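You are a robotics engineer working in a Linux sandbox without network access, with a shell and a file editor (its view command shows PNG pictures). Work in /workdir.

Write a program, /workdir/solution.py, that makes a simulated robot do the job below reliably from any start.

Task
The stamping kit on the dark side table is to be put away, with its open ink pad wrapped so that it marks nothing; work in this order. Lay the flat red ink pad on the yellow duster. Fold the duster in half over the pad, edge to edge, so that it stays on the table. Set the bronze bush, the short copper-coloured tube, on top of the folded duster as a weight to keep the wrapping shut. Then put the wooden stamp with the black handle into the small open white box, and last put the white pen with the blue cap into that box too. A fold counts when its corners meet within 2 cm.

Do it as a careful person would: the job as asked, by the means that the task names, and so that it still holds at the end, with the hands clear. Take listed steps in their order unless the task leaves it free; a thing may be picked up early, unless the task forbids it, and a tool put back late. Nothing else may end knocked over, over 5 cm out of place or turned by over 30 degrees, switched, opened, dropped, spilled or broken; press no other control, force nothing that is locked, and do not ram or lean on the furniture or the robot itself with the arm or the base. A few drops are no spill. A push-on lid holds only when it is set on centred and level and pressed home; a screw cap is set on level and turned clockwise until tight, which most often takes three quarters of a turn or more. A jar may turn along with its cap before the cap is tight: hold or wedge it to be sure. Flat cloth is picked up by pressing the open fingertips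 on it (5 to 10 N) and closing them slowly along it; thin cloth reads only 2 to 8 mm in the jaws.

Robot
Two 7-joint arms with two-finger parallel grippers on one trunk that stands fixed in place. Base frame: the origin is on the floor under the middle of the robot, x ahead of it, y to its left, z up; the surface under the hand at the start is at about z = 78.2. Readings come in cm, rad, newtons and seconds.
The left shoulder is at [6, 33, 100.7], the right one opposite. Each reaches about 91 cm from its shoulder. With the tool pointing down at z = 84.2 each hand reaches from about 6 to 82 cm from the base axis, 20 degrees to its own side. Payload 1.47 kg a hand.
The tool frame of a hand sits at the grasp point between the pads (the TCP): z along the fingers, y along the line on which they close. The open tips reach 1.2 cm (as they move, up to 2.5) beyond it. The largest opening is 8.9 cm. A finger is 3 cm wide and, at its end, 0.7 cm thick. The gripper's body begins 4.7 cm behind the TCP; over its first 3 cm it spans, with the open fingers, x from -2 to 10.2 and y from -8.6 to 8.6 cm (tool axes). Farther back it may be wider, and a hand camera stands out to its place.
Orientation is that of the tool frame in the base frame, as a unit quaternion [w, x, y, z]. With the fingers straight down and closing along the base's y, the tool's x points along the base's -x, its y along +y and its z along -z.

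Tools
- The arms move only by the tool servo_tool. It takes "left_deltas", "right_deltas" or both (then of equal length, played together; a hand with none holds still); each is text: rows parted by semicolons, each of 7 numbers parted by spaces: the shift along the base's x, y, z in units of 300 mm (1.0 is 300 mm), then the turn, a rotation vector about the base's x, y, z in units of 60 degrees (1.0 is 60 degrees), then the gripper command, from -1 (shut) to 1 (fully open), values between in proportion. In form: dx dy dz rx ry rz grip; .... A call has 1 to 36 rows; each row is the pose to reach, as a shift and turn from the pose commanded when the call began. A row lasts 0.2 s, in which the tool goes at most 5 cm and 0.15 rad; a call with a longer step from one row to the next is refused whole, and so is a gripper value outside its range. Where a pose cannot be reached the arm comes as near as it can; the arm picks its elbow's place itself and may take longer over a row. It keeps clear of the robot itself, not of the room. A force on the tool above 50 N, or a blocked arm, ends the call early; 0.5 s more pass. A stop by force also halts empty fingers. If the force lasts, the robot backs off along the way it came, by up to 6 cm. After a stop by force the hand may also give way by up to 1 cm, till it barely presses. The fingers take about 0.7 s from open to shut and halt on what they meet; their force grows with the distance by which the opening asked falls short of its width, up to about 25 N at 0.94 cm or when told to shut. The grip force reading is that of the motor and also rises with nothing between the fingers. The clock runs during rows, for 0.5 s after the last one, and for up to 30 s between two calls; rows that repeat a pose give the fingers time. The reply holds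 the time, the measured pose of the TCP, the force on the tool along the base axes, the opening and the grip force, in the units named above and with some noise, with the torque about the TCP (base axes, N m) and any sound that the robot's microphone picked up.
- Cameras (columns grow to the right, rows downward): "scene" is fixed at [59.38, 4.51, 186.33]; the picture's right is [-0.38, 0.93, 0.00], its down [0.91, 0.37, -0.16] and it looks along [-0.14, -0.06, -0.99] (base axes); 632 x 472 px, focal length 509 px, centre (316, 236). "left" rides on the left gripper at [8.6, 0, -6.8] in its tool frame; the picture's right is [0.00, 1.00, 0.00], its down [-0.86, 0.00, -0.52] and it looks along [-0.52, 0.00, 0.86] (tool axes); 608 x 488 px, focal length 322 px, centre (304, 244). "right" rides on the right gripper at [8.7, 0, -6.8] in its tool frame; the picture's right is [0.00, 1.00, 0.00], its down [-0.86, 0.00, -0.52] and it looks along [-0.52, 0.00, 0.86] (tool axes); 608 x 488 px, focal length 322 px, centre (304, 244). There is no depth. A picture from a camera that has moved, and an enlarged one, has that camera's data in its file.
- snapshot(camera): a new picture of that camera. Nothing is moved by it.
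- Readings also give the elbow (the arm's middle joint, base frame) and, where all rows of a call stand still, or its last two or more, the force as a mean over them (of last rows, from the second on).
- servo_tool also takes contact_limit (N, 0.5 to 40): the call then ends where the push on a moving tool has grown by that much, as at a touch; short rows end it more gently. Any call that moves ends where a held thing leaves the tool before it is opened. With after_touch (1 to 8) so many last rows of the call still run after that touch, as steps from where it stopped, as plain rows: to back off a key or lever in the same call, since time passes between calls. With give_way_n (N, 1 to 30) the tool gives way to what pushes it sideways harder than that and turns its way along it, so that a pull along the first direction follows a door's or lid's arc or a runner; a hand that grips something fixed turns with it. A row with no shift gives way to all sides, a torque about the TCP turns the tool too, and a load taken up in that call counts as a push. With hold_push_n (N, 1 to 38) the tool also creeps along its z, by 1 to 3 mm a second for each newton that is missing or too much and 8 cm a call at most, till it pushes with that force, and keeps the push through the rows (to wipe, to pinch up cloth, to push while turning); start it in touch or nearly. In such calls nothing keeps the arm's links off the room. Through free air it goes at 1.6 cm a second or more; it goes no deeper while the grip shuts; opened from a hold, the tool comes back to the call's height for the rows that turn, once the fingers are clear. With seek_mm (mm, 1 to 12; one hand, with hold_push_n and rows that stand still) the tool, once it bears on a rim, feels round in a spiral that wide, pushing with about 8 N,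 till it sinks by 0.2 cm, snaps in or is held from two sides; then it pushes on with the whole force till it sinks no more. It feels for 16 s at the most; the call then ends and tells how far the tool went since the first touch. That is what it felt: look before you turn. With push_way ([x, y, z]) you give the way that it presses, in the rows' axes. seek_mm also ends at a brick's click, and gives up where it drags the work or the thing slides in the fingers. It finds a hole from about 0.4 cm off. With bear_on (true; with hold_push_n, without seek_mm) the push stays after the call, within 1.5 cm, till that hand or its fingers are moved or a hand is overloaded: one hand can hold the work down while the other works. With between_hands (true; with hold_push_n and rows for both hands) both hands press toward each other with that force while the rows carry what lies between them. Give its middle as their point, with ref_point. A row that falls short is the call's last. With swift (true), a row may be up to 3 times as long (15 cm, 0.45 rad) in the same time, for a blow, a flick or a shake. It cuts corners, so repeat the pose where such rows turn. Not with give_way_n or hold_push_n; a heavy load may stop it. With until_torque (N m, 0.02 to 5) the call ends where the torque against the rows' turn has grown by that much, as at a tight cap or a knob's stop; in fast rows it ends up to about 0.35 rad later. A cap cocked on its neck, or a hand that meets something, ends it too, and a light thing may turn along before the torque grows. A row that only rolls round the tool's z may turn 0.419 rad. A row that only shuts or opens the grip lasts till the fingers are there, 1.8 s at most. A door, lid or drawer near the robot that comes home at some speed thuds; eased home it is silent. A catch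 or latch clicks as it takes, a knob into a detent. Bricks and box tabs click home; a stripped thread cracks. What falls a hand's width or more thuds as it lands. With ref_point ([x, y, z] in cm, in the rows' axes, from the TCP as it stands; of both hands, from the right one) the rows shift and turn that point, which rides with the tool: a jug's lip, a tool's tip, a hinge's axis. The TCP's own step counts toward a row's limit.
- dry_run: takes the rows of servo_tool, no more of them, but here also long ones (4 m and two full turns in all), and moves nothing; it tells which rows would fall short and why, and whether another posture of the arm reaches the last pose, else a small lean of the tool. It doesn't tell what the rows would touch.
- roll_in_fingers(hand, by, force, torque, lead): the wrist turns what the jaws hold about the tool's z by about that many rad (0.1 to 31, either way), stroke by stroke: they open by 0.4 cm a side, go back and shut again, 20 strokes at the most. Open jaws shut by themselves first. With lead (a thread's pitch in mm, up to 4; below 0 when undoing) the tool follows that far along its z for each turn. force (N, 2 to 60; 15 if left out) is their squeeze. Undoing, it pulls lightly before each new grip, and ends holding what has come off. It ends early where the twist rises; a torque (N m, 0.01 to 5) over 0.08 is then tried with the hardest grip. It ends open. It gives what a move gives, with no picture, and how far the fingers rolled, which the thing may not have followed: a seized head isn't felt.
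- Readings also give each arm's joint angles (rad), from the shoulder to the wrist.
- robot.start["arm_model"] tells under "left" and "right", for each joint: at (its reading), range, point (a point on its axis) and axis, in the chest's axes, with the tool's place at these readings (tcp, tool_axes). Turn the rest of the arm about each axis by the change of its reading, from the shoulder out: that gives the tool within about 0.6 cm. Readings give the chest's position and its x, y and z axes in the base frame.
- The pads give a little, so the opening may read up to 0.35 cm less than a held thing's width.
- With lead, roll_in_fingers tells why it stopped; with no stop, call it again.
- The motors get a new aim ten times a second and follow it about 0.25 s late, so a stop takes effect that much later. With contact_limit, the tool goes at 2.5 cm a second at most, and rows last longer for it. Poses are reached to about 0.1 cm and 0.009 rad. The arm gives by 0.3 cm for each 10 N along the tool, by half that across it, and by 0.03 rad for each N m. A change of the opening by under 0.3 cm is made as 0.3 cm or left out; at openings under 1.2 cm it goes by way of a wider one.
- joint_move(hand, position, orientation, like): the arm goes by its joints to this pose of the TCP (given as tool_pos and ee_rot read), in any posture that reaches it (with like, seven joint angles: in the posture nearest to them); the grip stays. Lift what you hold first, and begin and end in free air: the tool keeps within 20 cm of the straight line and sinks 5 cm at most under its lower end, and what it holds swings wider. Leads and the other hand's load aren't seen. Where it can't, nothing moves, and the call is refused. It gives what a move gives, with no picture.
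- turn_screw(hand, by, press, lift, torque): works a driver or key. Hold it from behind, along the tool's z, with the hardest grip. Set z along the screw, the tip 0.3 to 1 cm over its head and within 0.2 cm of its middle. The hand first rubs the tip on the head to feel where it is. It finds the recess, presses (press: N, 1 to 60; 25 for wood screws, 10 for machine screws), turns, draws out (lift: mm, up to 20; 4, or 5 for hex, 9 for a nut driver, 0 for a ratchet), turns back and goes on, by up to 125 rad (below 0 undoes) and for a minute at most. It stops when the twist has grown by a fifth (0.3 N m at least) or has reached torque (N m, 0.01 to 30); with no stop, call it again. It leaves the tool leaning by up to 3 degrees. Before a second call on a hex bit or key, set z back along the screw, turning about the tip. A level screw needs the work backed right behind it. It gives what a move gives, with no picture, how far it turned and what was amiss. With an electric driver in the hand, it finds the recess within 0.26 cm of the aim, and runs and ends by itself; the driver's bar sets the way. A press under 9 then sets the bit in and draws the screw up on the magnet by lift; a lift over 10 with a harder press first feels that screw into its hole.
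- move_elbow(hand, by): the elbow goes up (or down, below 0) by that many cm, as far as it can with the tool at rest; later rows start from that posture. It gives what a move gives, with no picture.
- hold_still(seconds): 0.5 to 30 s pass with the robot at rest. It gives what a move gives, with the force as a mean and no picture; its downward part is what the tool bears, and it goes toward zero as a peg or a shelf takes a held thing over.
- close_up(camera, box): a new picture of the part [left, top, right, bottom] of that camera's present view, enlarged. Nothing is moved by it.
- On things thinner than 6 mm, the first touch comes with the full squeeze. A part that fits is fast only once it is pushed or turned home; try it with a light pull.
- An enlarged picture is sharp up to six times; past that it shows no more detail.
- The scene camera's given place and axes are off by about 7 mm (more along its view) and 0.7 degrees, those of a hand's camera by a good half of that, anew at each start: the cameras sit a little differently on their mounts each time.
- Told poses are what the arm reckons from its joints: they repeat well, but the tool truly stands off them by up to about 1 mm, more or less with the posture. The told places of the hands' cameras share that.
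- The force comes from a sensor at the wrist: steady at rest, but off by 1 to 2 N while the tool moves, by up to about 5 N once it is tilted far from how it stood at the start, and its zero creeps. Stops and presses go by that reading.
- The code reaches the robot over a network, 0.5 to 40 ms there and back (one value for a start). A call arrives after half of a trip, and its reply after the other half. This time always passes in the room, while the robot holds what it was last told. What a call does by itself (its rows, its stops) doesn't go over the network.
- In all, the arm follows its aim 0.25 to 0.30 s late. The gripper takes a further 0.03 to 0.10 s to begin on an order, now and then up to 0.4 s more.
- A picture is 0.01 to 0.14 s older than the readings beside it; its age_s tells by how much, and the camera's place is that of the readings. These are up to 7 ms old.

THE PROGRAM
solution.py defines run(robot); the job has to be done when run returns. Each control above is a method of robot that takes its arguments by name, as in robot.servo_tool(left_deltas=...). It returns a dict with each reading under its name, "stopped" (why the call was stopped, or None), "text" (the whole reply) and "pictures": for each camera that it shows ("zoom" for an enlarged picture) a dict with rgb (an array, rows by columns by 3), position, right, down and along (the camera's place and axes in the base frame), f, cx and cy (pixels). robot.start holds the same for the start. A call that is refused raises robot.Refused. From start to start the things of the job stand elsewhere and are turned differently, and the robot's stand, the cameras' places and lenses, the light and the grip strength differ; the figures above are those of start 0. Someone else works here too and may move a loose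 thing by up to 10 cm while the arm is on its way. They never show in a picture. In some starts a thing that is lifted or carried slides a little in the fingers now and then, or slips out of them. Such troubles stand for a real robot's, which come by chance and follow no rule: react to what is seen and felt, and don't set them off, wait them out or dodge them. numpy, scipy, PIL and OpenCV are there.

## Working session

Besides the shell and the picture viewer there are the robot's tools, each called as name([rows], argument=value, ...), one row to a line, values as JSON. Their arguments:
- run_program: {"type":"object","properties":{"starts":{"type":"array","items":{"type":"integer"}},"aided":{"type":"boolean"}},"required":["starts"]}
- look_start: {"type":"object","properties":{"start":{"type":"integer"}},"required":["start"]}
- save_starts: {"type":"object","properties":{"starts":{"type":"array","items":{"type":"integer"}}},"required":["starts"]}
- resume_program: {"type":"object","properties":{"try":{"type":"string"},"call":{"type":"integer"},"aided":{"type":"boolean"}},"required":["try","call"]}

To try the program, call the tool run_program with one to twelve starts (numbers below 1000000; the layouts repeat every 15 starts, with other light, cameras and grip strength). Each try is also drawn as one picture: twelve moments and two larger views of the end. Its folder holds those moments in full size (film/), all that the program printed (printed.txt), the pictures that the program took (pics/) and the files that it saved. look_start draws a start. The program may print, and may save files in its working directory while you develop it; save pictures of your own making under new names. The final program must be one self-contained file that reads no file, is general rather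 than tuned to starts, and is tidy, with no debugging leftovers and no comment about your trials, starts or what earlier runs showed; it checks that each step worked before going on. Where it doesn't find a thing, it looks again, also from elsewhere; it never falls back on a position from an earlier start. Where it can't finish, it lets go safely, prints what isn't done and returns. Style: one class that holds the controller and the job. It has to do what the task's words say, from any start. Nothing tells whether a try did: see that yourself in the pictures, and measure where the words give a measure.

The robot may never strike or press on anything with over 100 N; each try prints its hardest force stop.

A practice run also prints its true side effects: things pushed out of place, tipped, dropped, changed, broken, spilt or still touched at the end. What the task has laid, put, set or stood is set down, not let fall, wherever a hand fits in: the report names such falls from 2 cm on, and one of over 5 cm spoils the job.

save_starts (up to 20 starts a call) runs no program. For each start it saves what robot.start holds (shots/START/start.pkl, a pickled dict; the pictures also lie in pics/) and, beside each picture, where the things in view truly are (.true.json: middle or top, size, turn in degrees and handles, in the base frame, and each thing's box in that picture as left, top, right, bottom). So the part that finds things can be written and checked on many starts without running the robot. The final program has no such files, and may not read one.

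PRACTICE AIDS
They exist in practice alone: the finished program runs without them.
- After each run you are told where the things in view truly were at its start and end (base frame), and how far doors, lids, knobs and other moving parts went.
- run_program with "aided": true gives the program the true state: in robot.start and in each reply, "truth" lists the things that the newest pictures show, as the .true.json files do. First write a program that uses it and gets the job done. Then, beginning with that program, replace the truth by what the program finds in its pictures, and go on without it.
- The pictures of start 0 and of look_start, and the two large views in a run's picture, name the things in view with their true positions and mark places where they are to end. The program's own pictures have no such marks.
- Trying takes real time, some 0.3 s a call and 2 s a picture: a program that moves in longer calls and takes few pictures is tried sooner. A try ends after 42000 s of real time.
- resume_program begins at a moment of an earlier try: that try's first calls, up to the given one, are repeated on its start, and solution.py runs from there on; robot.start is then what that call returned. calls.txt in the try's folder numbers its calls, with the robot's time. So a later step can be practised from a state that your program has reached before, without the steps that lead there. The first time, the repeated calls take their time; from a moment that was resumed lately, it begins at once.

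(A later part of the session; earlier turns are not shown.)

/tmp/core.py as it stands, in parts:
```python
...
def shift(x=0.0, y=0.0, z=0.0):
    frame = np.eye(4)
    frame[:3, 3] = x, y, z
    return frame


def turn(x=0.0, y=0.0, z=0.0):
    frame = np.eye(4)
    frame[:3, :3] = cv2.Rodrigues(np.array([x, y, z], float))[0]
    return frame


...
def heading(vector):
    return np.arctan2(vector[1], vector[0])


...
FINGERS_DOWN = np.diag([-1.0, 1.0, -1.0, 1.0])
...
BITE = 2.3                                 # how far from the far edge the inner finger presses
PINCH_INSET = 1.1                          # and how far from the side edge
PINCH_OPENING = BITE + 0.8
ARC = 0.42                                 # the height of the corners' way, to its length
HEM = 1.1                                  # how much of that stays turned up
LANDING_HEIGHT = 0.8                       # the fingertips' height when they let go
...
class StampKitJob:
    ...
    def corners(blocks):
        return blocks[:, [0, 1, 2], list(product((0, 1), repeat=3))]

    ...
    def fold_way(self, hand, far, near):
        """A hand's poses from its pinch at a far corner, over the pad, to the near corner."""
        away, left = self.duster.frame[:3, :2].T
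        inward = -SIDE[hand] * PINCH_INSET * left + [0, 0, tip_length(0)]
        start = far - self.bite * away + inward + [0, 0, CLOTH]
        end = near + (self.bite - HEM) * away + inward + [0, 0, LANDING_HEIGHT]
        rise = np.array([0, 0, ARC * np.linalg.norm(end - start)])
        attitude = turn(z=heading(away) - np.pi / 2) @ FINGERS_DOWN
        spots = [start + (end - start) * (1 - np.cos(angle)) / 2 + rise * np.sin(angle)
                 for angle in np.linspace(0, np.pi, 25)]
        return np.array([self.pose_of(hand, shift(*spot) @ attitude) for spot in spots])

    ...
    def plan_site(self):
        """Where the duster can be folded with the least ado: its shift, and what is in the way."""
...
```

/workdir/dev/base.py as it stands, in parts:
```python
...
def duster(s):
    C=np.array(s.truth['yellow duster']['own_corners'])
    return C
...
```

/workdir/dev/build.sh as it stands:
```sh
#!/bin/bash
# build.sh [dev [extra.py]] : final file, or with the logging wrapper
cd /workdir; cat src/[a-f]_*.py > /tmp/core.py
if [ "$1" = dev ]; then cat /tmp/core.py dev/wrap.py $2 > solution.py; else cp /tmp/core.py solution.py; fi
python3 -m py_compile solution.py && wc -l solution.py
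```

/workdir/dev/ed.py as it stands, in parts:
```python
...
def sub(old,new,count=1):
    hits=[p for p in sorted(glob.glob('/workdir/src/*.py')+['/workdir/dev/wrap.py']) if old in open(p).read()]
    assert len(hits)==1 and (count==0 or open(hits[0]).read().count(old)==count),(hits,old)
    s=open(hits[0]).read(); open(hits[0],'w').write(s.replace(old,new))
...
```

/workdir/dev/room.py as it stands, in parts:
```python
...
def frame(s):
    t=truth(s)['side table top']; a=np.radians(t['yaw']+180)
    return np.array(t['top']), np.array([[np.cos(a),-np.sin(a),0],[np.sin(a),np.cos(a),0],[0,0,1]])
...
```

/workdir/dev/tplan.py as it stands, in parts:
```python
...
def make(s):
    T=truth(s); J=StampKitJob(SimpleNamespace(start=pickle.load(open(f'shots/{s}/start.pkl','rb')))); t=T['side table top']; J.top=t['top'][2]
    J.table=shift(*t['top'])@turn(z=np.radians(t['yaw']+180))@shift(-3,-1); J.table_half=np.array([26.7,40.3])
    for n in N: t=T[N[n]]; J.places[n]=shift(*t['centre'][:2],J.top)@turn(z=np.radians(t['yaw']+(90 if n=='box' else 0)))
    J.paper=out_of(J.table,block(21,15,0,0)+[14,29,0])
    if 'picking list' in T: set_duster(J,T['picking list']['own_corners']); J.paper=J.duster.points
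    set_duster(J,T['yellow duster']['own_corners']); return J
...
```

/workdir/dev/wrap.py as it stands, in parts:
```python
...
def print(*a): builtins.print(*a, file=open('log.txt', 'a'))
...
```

```bash
cd /workdir && cat src/d_find.py && cat dev/wrap.py && cat dev/sum.sh && cat dev/ed.py && ls dev
```

```text
    def find(self, view, name, area=None):
        """Tells whether the view shows a thing at its last place, or in an area (middle, span)."""
        if name == "duster":
            return self.find_duster(view)
        last = self.places.get(name)
        score, frame = (-1, None) if last is None else self.refine(view, name, last)
        stayed = score > GOOD_MATCH and self.displacement(name, last, frame) < 1
        if score < SURE_MATCH or not stayed:
            other_score, other = self.search(view, name, *area or (last[:3, 3], 13))
            if other_score > max(score + 0.03, SURE_MATCH if self.load else NEW_MATCH):
                score, frame = other_score, other
        if score > NEW_MATCH:
            self.places[name] = frame if last is None else self.aligned(name, frame, last)
        return stayed or score > NEW_MATCH

    @staticmethod
    def aligned(name, frame, like):
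        """Of the frames in which a thing looks the same as in this one, the nearest to another."""
        angle, period = heading(like[:3, 0] @ frame[:3, :3]), THINGS[name].period
        return frame @ turn(z=period * round(angle / period) if period else angle)

    def displacement(self, name, one, other):
        """How far apart a thing's points are in two frames, seen from above."""
        points = self.points_of(name)
        return np.linalg.norm((out_of(one, points) - out_of(other, points))[:, :2], axis=1).max()

    def patch_of(self, view, colour, step):
        """The table's points in the largest patch of a colour, and whether all its rim shows."""
        grid = self.grid(self.table[:3, 3], self.table_half + 8, step)
        rgb = self.sample(view, view.rgb, grid, step)
        square = np.ones((3, 3), np.uint8)
        mask = self.coloured(colour, rgb, view.brightness) & self.on_table(grid)
        patch = self.largest(cv2.morphologyEx(mask.astype(np.uint8), cv2.MORPH_OPEN, square))
        around = cv2.dilate(patch.astype(np.uint8), square, iterations=2) > 0
        return grid[patch], np.all(self.sample(view, view.clear, grid, step)[around] > 0.5)

    def find_duster(self, view):
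        """Measures the duster's outline; its frame's x points away from the robot."""
        step = 0.12
        points, whole = self.patch_of(view, "yellow", step)
        if not whole or len(points) * step ** 2 < 80:
            return False
        angle = cv2.minAreaRect(points[:, :2].astype(np.float32))[2]
        axes = turn(z=np.radians((angle + 45) % 90 - 45))
        corners = np.array([[self.corner_of(points, axes, end, hand) for end in (FAR, NEAR)]
                            for hand in HANDS])
        across = (corners[0] - corners[1]).mean(0)
        self.duster = SimpleNamespace(
            frame=shift(*corners.mean((0, 1))) @ turn(z=heading(across) - np.pi / 2),
            corners=corners, points=points[::11],
            depths=np.linalg.norm(corners[:, 0] - corners[:, 1], axis=1),
            widths=np.linalg.norm(corners[0] - corners[1], axis=1))
        return True

    @staticmethod
    def corner_of(points, frame, end, hand):
        return points[np.argmax(into(frame, points) @ [end, SIDE[hand], 0])]

    def look_down_on(self, spot):
        """A hand's view of a spot on the table, from nearly straight above."""
        hand = "left" if into(self.table, spot)[1] > 5 else "right"
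        out = (spot - SHOULDER[hand])[:2]
        x, y = SHOULDER[hand][:2] + unit(out) * np.clip(np.linalg.norm(out) - 4, 30, 70)
        pose = np.r_[x, y, self.top + LOOKOUT, heading(out) + SIDE[hand] * np.pi, 0.35 * unit(out)]
        self.travel({hand: self.off_the_walls(pose)}, WIDE_OPEN)
        return self.look(hand)

    def likely_spots(self, view, name):
        """Where to look for a thing that a view doesn't show well, the likeliest spot first."""
        yellow, _ = self.patch_of(view, "yellow", 0.8)
        if name == "duster" and len(yellow):
            yield yellow.mean(0)
        yield from (self.places[known][:3, 3] for known in (name, "box") if known in self.places)
        yield from (out_of(self.table, [x, y, 0]) for y in (0, -24, 24) for x in (-12, 12))

    def locate(self, view, name):
        """Finds a thing in a view of the whole table, or else with the hands' cameras."""
        if not (self.find(view, name, (self.table[:3, 3], self.table_half + 8))
                or any(self.find(self.look_down_on(spot), name, (spot, 18))
                       for spot in self.likely_spots(view, name))):
            raise RuntimeError(f"the {name} is nowhere to be seen")

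    def look_at_table(self):
        return self.look_closely(out_of(self.table, block(*2 * self.table_half, 0, 0)))

    def survey(self):
        """With both hands parked, finds where everything is now."""
        self.travel({})
        view = self.look_at_table()
        self.paper, _ = self.patch_of(view, "white", 0.8)
        self.locate(view, "duster")
        for name in self.in_sight():
            self.locate(view, name)
        ink = out_of(self.places["pad"], self.grid([0, 0, THINGS["pad"].level], [4.4, 2.9], 0.2))
        colours = self.sample(view, view.rgb, ink, 0.2)
        self.ink_shows = self.coloured("red", colours, view.brightness).mean() > 0.2

    def in_sight(self):
        return ("box", "bush", "stamp", "pen") + (() if self.doubled() else ("pad",))

    def get_bearings(self):
        """Calibrates the cameras against each other, and feels for the table's height."""
        shots = [(camera, self.robot.start["pictures"][camera]) for camera in CAMERAS]
        for x, y, height, yaw in ((36, 17, 22, 1.05), (42, 15, 14, 2.6)):
            self.move({hand: [np.array([x, y * side, self.top + height, yaw * side, 0, 0])]
                       for hand, side in SIDE.items()}, opening=WIDE_OPEN)
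            shots += [(hand, self.look(hand).picture) for hand in HANDS]
        self.move({hand: [PARKED[hand]] for hand in HANDS})
        shots.append(("scene", self.look("scene").picture))
        self.calibrate(shots, 3.6)
        spot = self.measure_table(self.prepare(self.view_of(*shots[-1])))
        hand = "left" if spot[1] > 0 else "right"
        pose = self.pose_of(hand, shift(*spot) @ turn(z=SIDE[hand] * np.pi / 2) @ FINGERS_DOWN)
        self.travel({hand: self.hover(pose)}, 2.0)
        tips = tip_length(self.opening(hand))
        too_soon = self.feel(hand, raised(pose, tips + 1.2))
        if too_soon or not self.feel(hand, raised(pose, tips - 1.5)):
            raise RuntimeError("the table's top is not where it is seen")
        self.calibrate(shots, 1.0, felt_top=self.pose(hand)[2] - tips)
        self.measure_table(self.prepare(self.view_of(*shots[-1])))


# ---- development logging (never part of the final file)
import builtins, time, pickle, traceback
np.set_printoptions(precision=2, suppress=True, linewidth=200)
def print(*a): builtins.print(*a, file=open('log.txt', 'a'))
TN = {'pad': 'red ink pad', 'bush': 'bronze bush', 'stamp': 'paid stamp', 'pen': 'ballpoint pen', 'box': 'small white box'}
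class Spy:
    def __init__(s, r):
        s.r = r; s.start = r.start; s.Refused = r.Refused; s.truth = {}; s.n = 0; s.note(r.start); s.pics = []; s.job = None
    def note(s, rep):
        for t in rep.get('truth') or []: s.truth[t['name']] = t
    def __getattr__(s, k):
        def f(**kw):
            rep = getattr(s.r, k)(**kw); s.note(rep); s.n += 1; J = s.job
            if k in ('snapshot', 'close_up'):
                p = dict(list(rep['pictures'].values())[0]); p['rgb'] = cv2.imencode('.png', p['rgb'])[1]
                pickle.dump(dict(n=s.n, cam=kw['camera'], pic=p, truth=dict(s.truth), job={a: ({x: y for x, y in b.items() if x not in ('pictures', 'truth')} if a == 'state' else b) for a, b in vars(J).items() if a not in ('robot', 'load')} | {'load': J.load and SimpleNamespace(**{**vars(J.load), 'hold': SimpleNamespace(**J.load.hold._asdict())})}), open('data.pkl', 'ab'))
            elif k == 'servo_tool':
                for h in HANDS:
                    if h + '_deltas' in kw: print('      .', s.n, rep['time_s'], h[0], np.array(rep[h + '_tool_pos']) - [0, 0, J.top], 'w', rep[h + '_grip_width'], 'F', rep[h + '_contact_force'], 'el', rep[h + '_elbow'], 'q7', rep[h + '_joint angles'][6], (rep['stopped'] or '')[-40:])
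            return rep
        return f
class Dev(StampKitJob):
    def err(s, n, F):
        t = s.robot.truth.get(TN[n])
        if not t: return ''
        c = out_of(F, (s.points_of(n).min(0) + s.points_of(n).max(0)) / 2)
        return f"err {c - t['centre']} {0 if n == 'bush' else (np.degrees(heading(F[:3, 0])) - t['yaw'] + (90 if n == 'box' else 0) + 90) % 180 - 90:.0f} tilt {t.get('tilt')}{' TIPPED' if abs(F[2, 2]) < .7 else ''}"
    def refine(s, v, n, F):
        r = super().refine(v, n, F)
        if not getattr(s, 'quiet', 0) and (v.camera != 'scene' or r[0] < .6): print('    refine', s.robot.n, v.camera, n, f'{r[0]:.2f}', s.err(n, r[1]))
        return r
    def search(s, v, n, *a):
        s.quiet = 1; r = super().search(v, n, *a); s.quiet = 0
        print('    search', s.robot.n, v.camera, n, f'{r[0]:.2f}', s.err(n, r[1])); return r
    def cloth(s, tag):
        d = s.robot.truth.get('yellow duster')
        if d:
            C = np.array(d['own_corners']); print('  CLOTH', tag, 'L', C[0] - C[1], 'R', C[3] - C[2], 'gap %.2f %.2f' % (np.linalg.norm(C[0] - C[1]), np.linalg.norm(C[3] - C[2])), 'top', round(d['top_z'] - s.top, 1))
    def find_duster(s, v):
        r = super().find_duster(v); d = s.duster
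        if r: print('  duster', d.frame[:2, 3], 'depths', d.depths, 'widths', d.widths); s.cloth('seen')
        return r
    def corners_seen(s, end, e):
        r = super().corners_seen(end, e); d = s.robot.truth.get('yellow duster')
        if d:
            C = np.array(d['own_corners'])[[0, 3] if end == 1 else [1, 2]]
            print('  corner', end, 'before', *(e - C)[:, :2], 'now', *(r - C)[:, :2])
        return r
    def get_bearings(s):
        super().get_bearings(); t = s.robot.truth.get('side table top')
        if t:
            D = np.linalg.inv(shift(*t['top']) @ turn(z=np.radians(t['yaw'] + 180))) @ s.table
            print('TOP err %.2f' % (s.top - t['top'][2]), D[:2, 3] - s.table_half, D[:2, 3] + s.table_half)
    def next_step(s):
        t = time.process_time(); r = super().next_step(); print('STEP', s.robot.n, s.state['time_s'], r and r[0], 'cpu %.1f' % (time.process_time() - t)); return r
    def plan_grasp(s, n, *T):
        t = time.process_time(); r = super().plan_grasp(n, *T); print('  grasp', n, r and (r.hand, r.origin, tuple(r.hold)), 'cpu %.1f' % (time.process_time() - t)); return r
    def let_go(s):
        t = s.robot.truth.get(TN[s.load.name], {}); print('  let go', s.load.name, s.pose(s.load.hand), 'foot', round(t.get('foot_top_z', [0])[0] - s.top, 2), 'tilt', t.get('tilt')); super().let_go()
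    def slide_duster(s, by):
        print('  slide', by); super().slide_duster(by)
def run(robot):
    spy = Spy(robot); spy.job = Dev(spy)
    try: spy.job.run()
    except Exception: print(traceback.format_exc())
#!/bin/bash
# sum.sh NNN : short account of a run's tries
for d in /workdir/runs/$1_*; do echo "== $(basename $d) $(grep CLOTH $d/log.txt | tail -1 | cut -c13-)"; grep -E "STEP|Trying|Not done|job is|let go pen|Error|Trace|DROP" $d/log.txt | sed -E 's/STEP ([0-9]+) [0-9.]+ (.*) cpu.*/\1 \2/; s/ the / /g; s/ (on|over|into) (duster|pad|box)//; s/let go pen.*foot/foot/; s/; commanded.*//' | tr -s ' ' | paste -sd'|' | cut -c1-1100; done
import glob
def sub(old,new,count=1):
    hits=[p for p in sorted(glob.glob('/workdir/src/*.py')+['/workdir/dev/wrap.py']) if old in open(p).read()]
    assert len(hits)==1 and (count==0 or open(hits[0]).read().count(old)==count),(hits,old)
    s=open(hits[0]).read(); open(hits[0],'w').write(s.replace(old,new))
def method(name,new):
    """replace a whole method (without its decorator)"""
    import re
    for p in sorted(glob.glob('/workdir/src/*.py')):
        s=open(p).read(); m=re.search(r'^    def %s\(.*?(?=\n\n    (?:def |@|# ---)|\n\n\ndef |\n?\Z)'%name,s,re.S|re.M)
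        if m: open(p,'w').write(s[:m.start()]+new.strip('\n')+s[m.end():]); return
    raise KeyError(name)
a.py
base.py
build.sh
cal.py
comp.py
data.py
e1.py
e2.py
e3.py
e4.py
e5.py
ed.py
mk.py
mont.py
rec.py
resume.py
room.py
scan.py
show.py
stats.py
sum.sh
tab.py
tbite.py
tbite2.py
tcol.py
tcorner.py
tdrop.py
tfind.py
tile.py
tlook.py
tplan.py
tpos.py
tsee.py
tslide.py
wrap.py
x_fold.py
x_land.py
x_pinch.py
ymask.py
```

```bash
cd /workdir && cat dev/tbite.py && cat dev/x_land.py && ls runs | sed 's/_.*//' | uniq -c | paste -sd' ' && for d in runs/022_* runs/019_* runs/017_*; do echo "$(basename $d) $(grep CLOTH $d/log.txt | tail -1 | cut -c13-)"; done
```

```text
import sys,re,glob,pickle,os; sys.path[:0]=['/tmp']
from core import *
np.set_printoptions(precision=2,suppress=True,linewidth=200)
def recs(run):
    f=open(run+'/data.pkl','rb')
    while True:
        try: yield pickle.load(f)
        except EOFError: return
for run in sorted(sum((glob.glob('/workdir/runs/'+a) for a in sys.argv[1:]),[])):
    if not os.path.exists(run+'/log.txt'): continue
    L=open(run+'/log.txt').read().split('\n'); I=[i for i,l in enumerate(L) if l.startswith('  corner 1')]
    if not I: continue
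    rows=[re.match(r'\s+\. (\d+) \S+ (\w) \[(.*?)\] w (\S+) F \[(.*?)\]',l) for l in L[I[-1]+1:I[-1]+9]]
    n=int(rows[0][1]); d=[r for r in recs(run) if r['n']<n][-1]; C=np.array(d['truth']['yellow duster']['own_corners']); F=d['job']['duster'].frame
    res=next(l for l in L[I[-1]:] if 'CLOTH' in l); s=''
    for k,(c,sg) in enumerate(((C[0],1),(C[3],-1))):
        p0,p1=(np.array(rows[j+k][3].split(),float) for j in (2,4)); w0=float(rows[2+k][4])
        s+=f" | b0 {(c-p0)@F[:3,0]+w0/2:.2f} b1 {(c-p1)@F[:3,0]:.2f} in {sg*(c-p1)@F[:3,1]:.2f} z {p0[2]:.2f} {p1[2]:.2f} w {rows[4+k][4]} {rows[6+k][4]} Fz {rows[4+k][5].split(',')[2]}"
    print(run.split('/')[-1][:3]+run.split('start')[-1].rjust(7),s,res[res.index('gap'):][:13])

def run(robot):
    spy = Spy(robot); J = spy.job = Dev(spy); spy.snapshot(camera='right')
    t = spy.truth['side table top']; J.top = t['top'][2] + .08; J.asked_opening = dict.fromkeys(HANDS, 0)
    J.table = shift(*t['top']) @ turn(z=np.radians(t['yaw'] + 180)) @ shift(-3, -1); J.table_half = np.array([26.7, 40.3])
    C = np.array(spy.truth['yellow duster']['own_corners']); left = unit((C[1] - C[2]) * [1, 1, 0]); away = np.cross(left, [0, 0, 1])
    J.duster = SimpleNamespace(frame=turn(z=heading(away)))
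    def note(tag):
        spy.snapshot(camera='left'); C = np.array(spy.truth['yellow duster']['own_corners']); builtins.print(tag, np.round(C[0] - C[1], 1), np.round(C[3] - C[2], 1), [J.state[h + '_contact_force'] for h in HANDS])
    def land(hem, height, lean=0):
        W = {}
        for h, c in zip(HANDS, C[[1, 2]]):
            p = J.pose(h); e = c + (2.3 - hem) * away - SIDE[h] * 1.6 * left; e[2] = J.top + height
            W[h] = []
            for a in np.linspace(0, np.pi / 2, 13)[1:]:
                l = lean * np.sin(a); tip = np.r_[p[:2] + (e - p[:3])[:2] * np.sin(a), e[2] + (p[2] - 2.45 - e[2]) * np.cos(a)]
                W[h].append(np.r_[tip + 2.45 * (np.cos(l) * np.array([0, 0, 1]) - np.sin(l) * away), p[3], l * away[:2]])
        J.play(W)
    def rows(*R, **kw):
        J.play({h: [raised(J.pose(h) + J.along_fold(x), z) for x, z, w in R] for h in HANDS}, np.array(R)[:, 2], **kw)
    script(J, land, rows, note)
      1 002       1 003       4 005       9 006       6 007       6 008       6 009       1 010       6 011       8 012       8 013       1 014      10 015       1 016      12 017       6 019       1 020      12 021       5 022       3 023       1 024       1 025       1 026       5 027       4 028       1 029       1 030      12 031       1 032       1 033
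022_start131  L [ 0.2 -0.1  1. ] R [0.2 0.4 1.1] gap 1.02 1.19 top 1.5
022_start527092  L [ 0.  -0.2  1. ] R [0.3 0.2 0.9] gap 1.02 0.97 top 1.6
022_start573205  L [-0.3 -0.2  0.9] R [0.2 0.2 0.9] gap 0.97 0.94 top 1.5
022_start71510  L [-0.1 -0.1  0.9] R [0.  0.4 0.9] gap 0.91 0.98 top 1.5
022_start92828  L [-0.1 -0.3  0.9] R [0.4 0.1 0.9] gap 0.95 0.99 top 1.5
019_start122  L [ 0.2 -0.2  0.9] R [0.3 0.3 0.9] gap 0.94 0.99 top 1.4
019_start124  L [-0.2 -0.3  0.9] R [0.3 0.3 0.9] gap 0.97 0.99 top 1.5
019_start131  L [-0.2  0.   0.9] R [0.3 0.6 1.6] gap 0.92 1.73 top 1.6
019_start133  L [-0.1 -0.1  0.9] R [0.  0.4 1. ] gap 0.91 1.08 top 1.4
019_start145  L [-0.1 -0.1  0.9] R [0.1 0.5 0.9] gap 0.91 1.03 top 1.4
019_start157  L [-0.4 -0.3  0.8] R [0.1 0.4 0.9] gap 0.94 0.99 top 1.4
017_start101  L [ 0.  -0.2  0.9] R [0.3 0.3 1. ] gap 0.92 1.09 top 1.5
017_start102  L [-0.2 -0.2  1. ] R [0.  0.2 1. ] gap 1.04 1.02 top 1.5
017_start103  L [ 0.  -0.2  1. ] R [0.3 0.3 0.9] gap 1.02 0.99 top 1.5
017_start104  L [-0.1 -0.2  0.9] R [0.2 0.4 0.8] gap 0.93 0.92 top 1.4
017_start106  L [-0.3 -0.2  0.9] R [0.  0.4 1. ] gap 0.97 1.08 top 1.5
017_start108  L [-0.1 -0.4  0.9] R [0.3 0.2 0.9] gap 0.99 0.97 top 1.4
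017_start109  L [-0.4 -0.3  0.9] R [0.  0.2 0.9] gap 1.03 0.92 top 1.6
017_start110  L [ 0.  -0.1  0.9] R [0.3 0.4 0.9] gap 0.91 1.03 top 1.5
017_start111  L [ 0.2 -0.1  0.9] R [0.1 0.4 1. ] gap 0.93 1.08 top 1.5
017_start112  L [ 0.  -0.2  0.9] R [0.3 0.3 1. ] gap 0.92 1.09 top 1.5
017_start45  L [0.2 0.  0.9] R [0.1 0.5 0.9] gap 0.92 1.03 top 1.5
017_start47  L [-0.1 -0.3  0.9] R [0.2 0.2 0.9] gap 0.95 0.94 top 1.5
```

```bash
cd /workdir && ls runs/021_start527092 && cat dev/tplan.py
```

```text
calls.txt
film
film.png
pics
printed.txt
solution.py
import sys,time,pickle; sys.path[:0]=['dev','/tmp']
from core import *
from tab import truth
np.set_printoptions(precision=2,suppress=True,linewidth=200)
N={'pad':'red ink pad','bush':'bronze bush','stamp':'paid stamp','pen':'ballpoint pen','box':'small white box'}
def set_duster(J,C):
    c=np.array([[C[0],C[1]],[C[3],C[2]]],float); c[...,2]=J.top
    a,b=np.meshgrid(np.linspace(0,1,50),np.linspace(0,1,50)); a=a.reshape(-1,1); b=b.reshape(-1,1)
    J.duster=SimpleNamespace(frame=shift(*c.mean((0,1)))@turn(z=heading((c[0]-c[1]).mean(0))-np.pi/2),corners=c,points=a*(b*c[0,0]+(1-b)*c[0,1])+(1-a)*(b*c[1,0]+(1-b)*c[1,1]),depths=np.linalg.norm(c[:,0]-c[:,1],axis=1),widths=np.linalg.norm(c[0]-c[1],axis=1))
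def make(s):
    T=truth(s); J=StampKitJob(SimpleNamespace(start=pickle.load(open(f'shots/{s}/start.pkl','rb')))); t=T['side table top']; J.top=t['top'][2]
    J.table=shift(*t['top'])@turn(z=np.radians(t['yaw']+180))@shift(-3,-1); J.table_half=np.array([26.7,40.3])
    for n in N: t=T[N[n]]; J.places[n]=shift(*t['centre'][:2],J.top)@turn(z=np.radians(t['yaw']+(90 if n=='box' else 0)))
    J.paper=out_of(J.table,block(21,15,0,0)+[14,29,0])
    if 'picking list' in T: set_duster(J,T['picking list']['own_corners']); J.paper=J.duster.points
    set_duster(J,T['yellow duster']['own_corners']); return J
def do(J,n,T,out):
    t=time.time(); p=J.plan_grasp(n,T)
    if p is None: out.append(f'{n}: NONE({len(T)}) {time.time()-t:.0f}s'); return False
    c,P=J.best_target(p,T); F=J.frame_of(P)@p.grip; J.load=p; J.pose=lambda h:J.load.origin; R=J.safest_route(P); W=J.skimming([R[0],*J.in_steps(R,2.)]); J.ways=getattr(J,'ways',[])+[(n,W)]; p=(p.hand,)
    out.append(f"{n}:{p[0][0]} c{c:.1f} l{np.linalg.norm(P[4:]):.2f}"+(f" rise{F[2,3]-J.top-.4:.1f} {into(J.places['box'],out_of(F,[7.1,0,.45]))} clr{J.clearance(J.frame_of(P),J.hand_blocks(2.2),J.skyline(J.others(n))):.2f}" if n=='pen' else f" {into(J.places['box'],F[:3,3])}" if n=='stamp' else '')+f" {time.time()-t:.1f}s"); J.places[n]=F; return True
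def sim(J):
    out=[]; t=time.time()
    try: S=J.plan_site()
    except RuntimeError as e: return ['NONE '+str(e)]
    out.append(f'{S.shift[:2]} {S.in_way} {time.time()-t:.1f}s')
    for n in S.in_way: do(J,n,J.free_spots(n,S.cloth,J.places[n][:3,3]),out)
    c=J.duster.corners+S.shift; set_duster(J,[c[0,0],c[0,1],c[1,1],c[1,0]])
    S=J.plan_site()
    if S.in_way or S.shift.any(): out.append(f'AGAIN {S.shift} {S.in_way}')
    do(J,'pad',J.pad_targets(),out); set_duster(J,[c[0].mean(0),c[0,1],c[1,1],c[1].mean(0)])
    for n in ('bush','stamp','pen'):
        t=time.time(); T=getattr(J,n+'_targets')(); t=time.time()-t; do(J,n,T,out); out[-1]+=f'+{t:.0f}s'
    out=[o for o in out if o[:4] not in ('pad:','bush') or 'NONE' in o]
    return out
if __name__=='__main__':
    for s in (map(int,sys.argv[1:]) if sys.argv[1:] else list(range(15))+[22,23,25,40]): print(s,' | '.join(sim(make(s))))
```

```bash
cd /workdir && cp -r src src_033 && python3 - <<'E'
import sys; sys.path.insert(0,'dev')
from ed import *
sub('''PINCH_OPENING = BITE + 0.8
''','''PINCH_OPENING = BITE + 0.8
PINCH_LEAN = 0.015                         # keeps the outer finger down on the table
''')
sub('''        attitude = turn(z=heading(away) - np.pi / 2) @ FINGERS_DOWN
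''','''        attitude = turn(*PINCH_LEAN * left) @ turn(z=heading(away) - np.pi / 2) @ FINGERS_DOWN
''')
E
dev/build.sh && python3 - <<'E'
import sys; sys.path[:0]=['/workdir/dev','/tmp']
import os; os.chdir('/workdir')
from tplan import *
J=make(0); w=J.fold_way('right',*J.duster.corners[1]); print(w[0], J.duster.frame[:3,0]); print(w[0][4:]*100)
E
time python3 dev/tplan.py 2>&1 | cut -c1-150; ls shots | paste -sd' '
```

```text
1348 solution.py
[ 59.62 -14.87  80.8   -1.58  -0.01   0.  ] [ 1.   -0.01  0.  ]
[-1.5   0.02]
0 [-1.5   0.02] ['pen'] 0.8s | pen:r c1.3 l0.00 rise-0.4 [27.43 -1.77  0.45] clr3.00 0.2s | stamp:r c9.4 l0.00 [ 5.3 -1.8  0.4] 0.6s+3s | pen:r c4.3 l
1 [0. 0.] [] 0.0s | stamp:r c9.4 l0.00 [-5.3  1.8  0.4] 0.4s+4s | pen:r c4.4 l0.03 rise1.2 [-6.2  -4.09  0.74] clr0.87 0.6s+0s
2 [-1.3   1.68] [] 0.0s | stamp:r c15.2 l0.00 [ 3.8 -3.3  0.4] 0.7s+7s | pen:r c6.7 l0.04 rise1.7 [-6.13 -2.65  0.74] clr0.31 9.7s+0s
3 [-1.61  1.38] [] 0.0s | stamp:r c9.4 l0.00 [5.3 1.8 0.4] 0.6s+5s | pen:r c5.2 l0.00 rise1.2 [-6.23  2.7   2.05] clr0.79 1.2s+0s
4 [-4.61  1.13] [] 0.2s | stamp:r c15.2 l0.00 [3.8 3.3 0.4] 0.6s+9s | pen:r c7.6 l0.30 rise1.7 [ 6.13 -3.35  0.74] clr0.31 7.3s+0s
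5 [-1.5   0.02] [] 0.0s | stamp:r c9.9 l0.00 [-3.8  3.3  0.4] 0.4s+5s | pen:r c3.9 l0.03 rise1.2 [-6.2  -4.09  0.74] clr1.01 2.4s+0s
6 [0. 0.] [] 0.0s | stamp:r c10.5 l0.00 [-5.3 -1.8  0.4] 0.5s+4s | pen:r c5.2 l0.03 rise1.2 [-6.2   4.09  0.74] clr0.87 1.3s+0s
7 [-7.43 -1.81] ['pen'] 0.8s | pen:r c3.1 l0.00 rise-0.4 [10.57 21.36  0.45] clr2.00 0.2s | stamp:r c9.5 l0.00 [3.8 3.3 0.4] 0.3s+4s | pen:r c5.4 l0.1
8 [-1.5   0.06] [] 0.0s | stamp:r c12.3 l0.00 [5.3 1.8 0.4] 0.6s+8s | pen:r c6.6 l0.18 rise1.7 [ 6.13 -4.05  0.74] clr0.85 2.8s+0s
9 [-1.65  2.92] [] 0.2s | stamp:r c9.4 l0.00 [-5.3 -1.8  0.4] 0.4s+4s | pen:r c5.2 l0.00 rise1.2 [-6.23  4.1   2.05] clr0.79 0.9s+0s
10 [-12.88   6.06] ['pen'] 0.9s | pen:r c2.9 l0.00 rise-0.4 [ 5.19 36.9   0.45] clr3.00 0.2s | stamp:r c16.8 l0.15 [5.3 1.8 0.4] 0.5s+8s | pen:r c10.2
11 [0. 0.] ['bush'] 0.5s | stamp:r c12.2 l0.00 [5.3 1.8 0.4] 0.7s+6s | pen:r c5.8 l0.00 rise1.2 [-6.23  2.7   2.05] clr0.79 1.3s+0s
12 [-1.75  2.86] [] 0.2s | stamp:r c11.7 l0.00 [3.8 3.3 0.4] 0.4s+6s | pen:r c5.6 l0.00 rise1.7 [-6.23  2.7   2.55] clr0.71 3.3s+0s
13 [-1.72  2.88] [] 0.2s | stamp:r c11.8 l0.00 [ 5.3 -1.8  0.4] 0.6s+7s | pen:r c6.3 l0.18 rise1.7 [-5.93 -2.54  4.34] clr0.85 2.3s+0s
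14 [-1.5  -0.09] [] 0.0s | stamp:r c9.5 l0.00 [5.3 1.8 0.4] 0.5s+6s | pen:r c5.3 l0.00 rise1.2 [-6.23  2.7   2.05] clr0.79 1.1s+0s
22 [-1.5  -0.06] [] 0.0s | stamp:r c9.0 l0.00 [ 5.3 -1.8  0.4] 0.3s+4s | pen:r c4.6 l0.03 rise1.2 [6.2  4.09 0.74] clr0.87 0.6s+0s
23 [-7.5   0.27] ['bush'] 0.9s | stamp:r c11.1 l0.00 [-3.8  3.3  0.4] 0.5s+10s | pen:r c5.3 l0.00 rise1.7 [-6.23 -4.1   2.55] clr0.71 4.2s+0s
25 [-13.05   4.57] ['pen'] 0.8s | pen:r c3.0 l0.00 rise-0.4 [ 4.8  28.48  0.45] clr3.00 0.2s | stamp:r c16.8 l0.15 [5.3 1.8 0.4] 0.5s+7s | pen:r c10.2
40 [-12.88   6.06] ['pen'] 0.9s | pen:r c2.9 l0.00 rise-0.4 [ 5.19 36.9   0.45] clr3.00 0.2s | stamp:r c16.8 l0.15 [5.3 1.8 0.4] 0.5s+8s | pen:r c10.2
0 1 10 11 12 122 124 127 13 130 131 132 133 137 139 14 142 145 146 147 148 15 152 157 16 160 167 17 172 175 18 19 2 20 21 22 23 24 25 26 27 28 29 3 33 34 37 4 40 49 5 52 55 6 67 7 70 8 85 9
real	3m13.579s
user	3m10.769s
sys	0m0.138s
```

```bash
cd /workdir && cat > dev/tsite.py <<'E'
import sys; sys.path[:0]=['/workdir/dev','/tmp']
import os; os.chdir('/workdir')
import core
from tplan import *
from multiprocessing import Pool
def one(s):
    out=[]
    for inset in (1.6,1.3,1.1):
        core.PINCH_INSET=inset
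        J=make(s)
        try: S=J.plan_site(); out.append(f'{np.round(S.shift[:2],1)} {S.in_way}')
        except RuntimeError: out.append('NONE')
    return f'{s:4d} {s%15:2d} '+' | '.join(o.ljust(30) for o in out)
if __name__=='__main__':
    for l in Pool(4).map(one,sorted(map(int,os.listdir('shots')),key=lambda s:(s%15,s))): print(l)
E
nproc; python3 dev/tsite.py
```

```text
2
   0  0 [-1.5  0. ] ['pen']            | [-1.5  0. ] ['pen']            | [-1.5  0. ] ['pen']           
  15  0 [-1.5  0. ] ['pen']            | [-1.5  0. ] ['pen']            | [-1.5  0. ] ['pen']           
   1  1 [0. 0.] []                     | [0. 0.] []                     | [0. 0.] []                    
  16  1 [0. 0.] []                     | [0. 0.] []                     | [0. 0.] []                    
   2  2 [-1.3  1.7] []                 | [-1.3  1.7] []                 | [-1.3  1.7] []                
  17  2 [-1.3  1.7] []                 | [-1.3  1.7] []                 | [-1.3  1.7] []                
 122  2 [-1.3  1.7] []                 | [-1.3  1.7] []                 | [-1.3  1.7] []                
 137  2 [-1.3  1.7] []                 | [-1.3  1.7] []                 | [-1.3  1.7] []                
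 152  2 [-1.3  1.7] []                 | [-1.3  1.7] []                 | [-1.3  1.7] []                
 167  2 [-1.3  1.7] []                 | [-1.3  1.7] []                 | [-1.3  1.7] []                
   3  3 [-1.6  1.4] []                 | [-1.6  1.4] []                 | [-1.6  1.4] []                
  18  3 [-1.5 -0.1] []                 | [-1.6  1.4] []                 | [-1.6  1.4] []                
  33  3 [-1.6  1.4] []                 | [-1.6  1.4] []                 | [-1.6  1.4] []                
   4  4 [-4.6  1.1] []                 | [-4.6  1.1] []                 | [-4.6  1.1] []                
  19  4 [-4.6  1.1] []                 | [-4.6  1.1] []                 | [-4.6  1.1] []                
  34  4 [-4.6  1.1] []                 | [-4.6  1.1] []                 | [-4.6  1.1] []                
  49  4 [-4.6  1.1] []                 | [-4.6  1.1] []                 | [-4.6  1.1] []                
 124  4 [-4.6  1.1] []                 | [-4.6  1.1] []                 | [-4.6  1.1] []                
 139  4 [-4.6  1.1] []                 | [-4.6  1.1] []                 | [-4.6  1.1] []                
   5  5 [-1.5  0. ] []                 | [-1.5  0. ] []                 | [-1.5  0. ] []                
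  20  5 [-1.5  0. ] []                 | [-1.5  0. ] []                 | [-1.5  0. ] []                
   6  6 [0. 0.] []                     | [0. 0.] []                     | [0. 0.] []                    
  21  6 [0. 0.] []                     | [0. 0.] []                     | [0. 0.] []                    
   7  7 [-7.4 -1.8] ['pen']            | [-7.4 -1.8] ['pen']            | [-7.4 -1.8] ['pen']           
  22  7 [-1.5 -0.1] []                 | [-1.5 -0.1] []                 | [-1.5 -0.1] []                
  37  7 [0. 0.] []                     | [0. 0.] []                     | [0. 0.] []                    
  52  7 [0. 0.] []                     | [0. 0.] []                     | [0. 0.] []                    
  67  7 [0. 0.] []                     | [0. 0.] []                     | [0. 0.] []                    
 127  7 [-1.5 -0.1] []                 | [-1.5 -0.1] []                 | [-1.5 -0.1] []                
 142  7 [0. 0.] []                     | [0. 0.] []                     | [0. 0.] []                    
 157  7 [-7.4 -1.8] ['pen']            | [-7.4 -1.8] ['pen']            | [-7.4 -1.8] ['pen']           
 172  7 [-1.6  1.4] []                 | [-1.6  1.4] []                 | [-1.6  1.4] []                
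   8  8 [-1.5  0.1] []                 | [-1.5  0.1] []                 | [-1.5  0.1] []                
  23  8 [-7.5  0.3] ['bush']           | [-7.5  0.3] ['bush']           | [-7.5  0.3] ['bush']          
   9  9 [-1.6  1.4] []                 | [-1.6  1.4] []                 | [-1.7  2.9] []                
  24  9 [-1.6  1.4] []                 | [-1.6  1.4] []                 | [-1.7  2.9] []                
  10 10 [-12.9   6.1] ['pen']          | [-12.9   6.1] ['pen']          | [-12.9   6.1] ['pen']         
  25 10 [-12.9   6.1] ['pen']          | [-12.9   6.1] ['pen']          | [-13.1   4.6] ['pen']         
  40 10 [-12.9   6.1] ['pen']          | [-12.9   6.1] ['pen']          | [-12.9   6.1] ['pen']         
  55 10 [-5.8  2.2] ['pen']            | [-5.8  2.2] ['pen']            | [-5.8  2.2] ['pen']           
  70 10 [-2.1  7.8] []                 | [-2.1  7.8] []                 | [-2.1  7.8] []                
  85 10 [-5.8  2.2] ['pen']            | [-5.8  2.2] ['pen']            | [-5.8  2.2] ['pen']           
 130 10 [-5.8  2.2] ['pen']            | [-5.8  2.2] ['pen']            | [-5.8  2.2] ['pen']           
 145 10 [-12.9   6.1] ['pen']          | [-12.9   6.1] ['pen']          | [-12.9   6.1] ['pen']         
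 160 10 [-12.9   6.1] ['pen']          | [-12.9   6.1] ['pen']          | [-13.1   4.6] ['pen']         
 175 10 [-12.9   6.1] ['pen']          | [-12.9   6.1] ['pen']          | [-12.9   6.1] ['pen']         
  11 11 [0. 0.] ['bush']               | [0. 0.] ['bush']               | [0. 0.] ['bush']              
  26 11 [0. 0.] ['bush']               | [0. 0.] ['bush']               | [0. 0.] ['bush']              
 131 11 [0. 0.] ['bush']               | [0. 0.] ['bush']               | [0. 0.] ['bush']              
 146 11 [0. 0.] ['bush']               | [0. 0.] ['bush']               | [0. 0.] ['bush']              
  12 12 [-1.6  1.4] []                 | [-1.8  2.9] []                 | [-1.8  2.9] []                
  27 12 [-1.6  1.4] []                 | [-1.8  2.9] []                 | [-1.8  2.9] []                
 132 12 [-1.6  1.4] []                 | [-1.8  2.9] []                 | [-1.8  2.9] []                
 147 12 [-1.6  1.4] []                 | [-1.8  2.9] []                 | [-1.8  2.9] []                
  13 13 [-1.7  2.9] []                 | [-1.7  2.9] []                 | [-1.7  2.9] []                
  28 13 [-1.7  2.9] []                 | [-1.7  2.9] []                 | [-1.7  2.9] []                
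 133 13 [-1.7  2.9] []                 | [-1.7  2.9] []                 | [-1.7  2.9] []                
 148 13 [-1.7  2.9] []                 | [-1.7  2.9] []                 | [-1.7  2.9] []                
  14 14 [-1.6  1.4] []                 | [-1.5 -0.1] []                 | [-1.5 -0.1] []                
  29 14 [-1.6  1.4] []                 | [-1.5 -0.1] []                 | [-1.5 -0.1] []                
```

```bash
cd /workdir && dev/build.sh && awk 'length>100' solution.py | wc -l && cp -r src src_034 && python3 -c "
import random
r=random.SystemRandom()
print([15*r.randrange(2000,66000)+l for l in (12,13,14,0,1,2,3,4,5,6,7,8)])"
```

```text
1348 solution.py
0
[940077, 964813, 355439, 757275, 929326, 680072, 398493, 700669, 719255, 204531, 92557, 672713]
```

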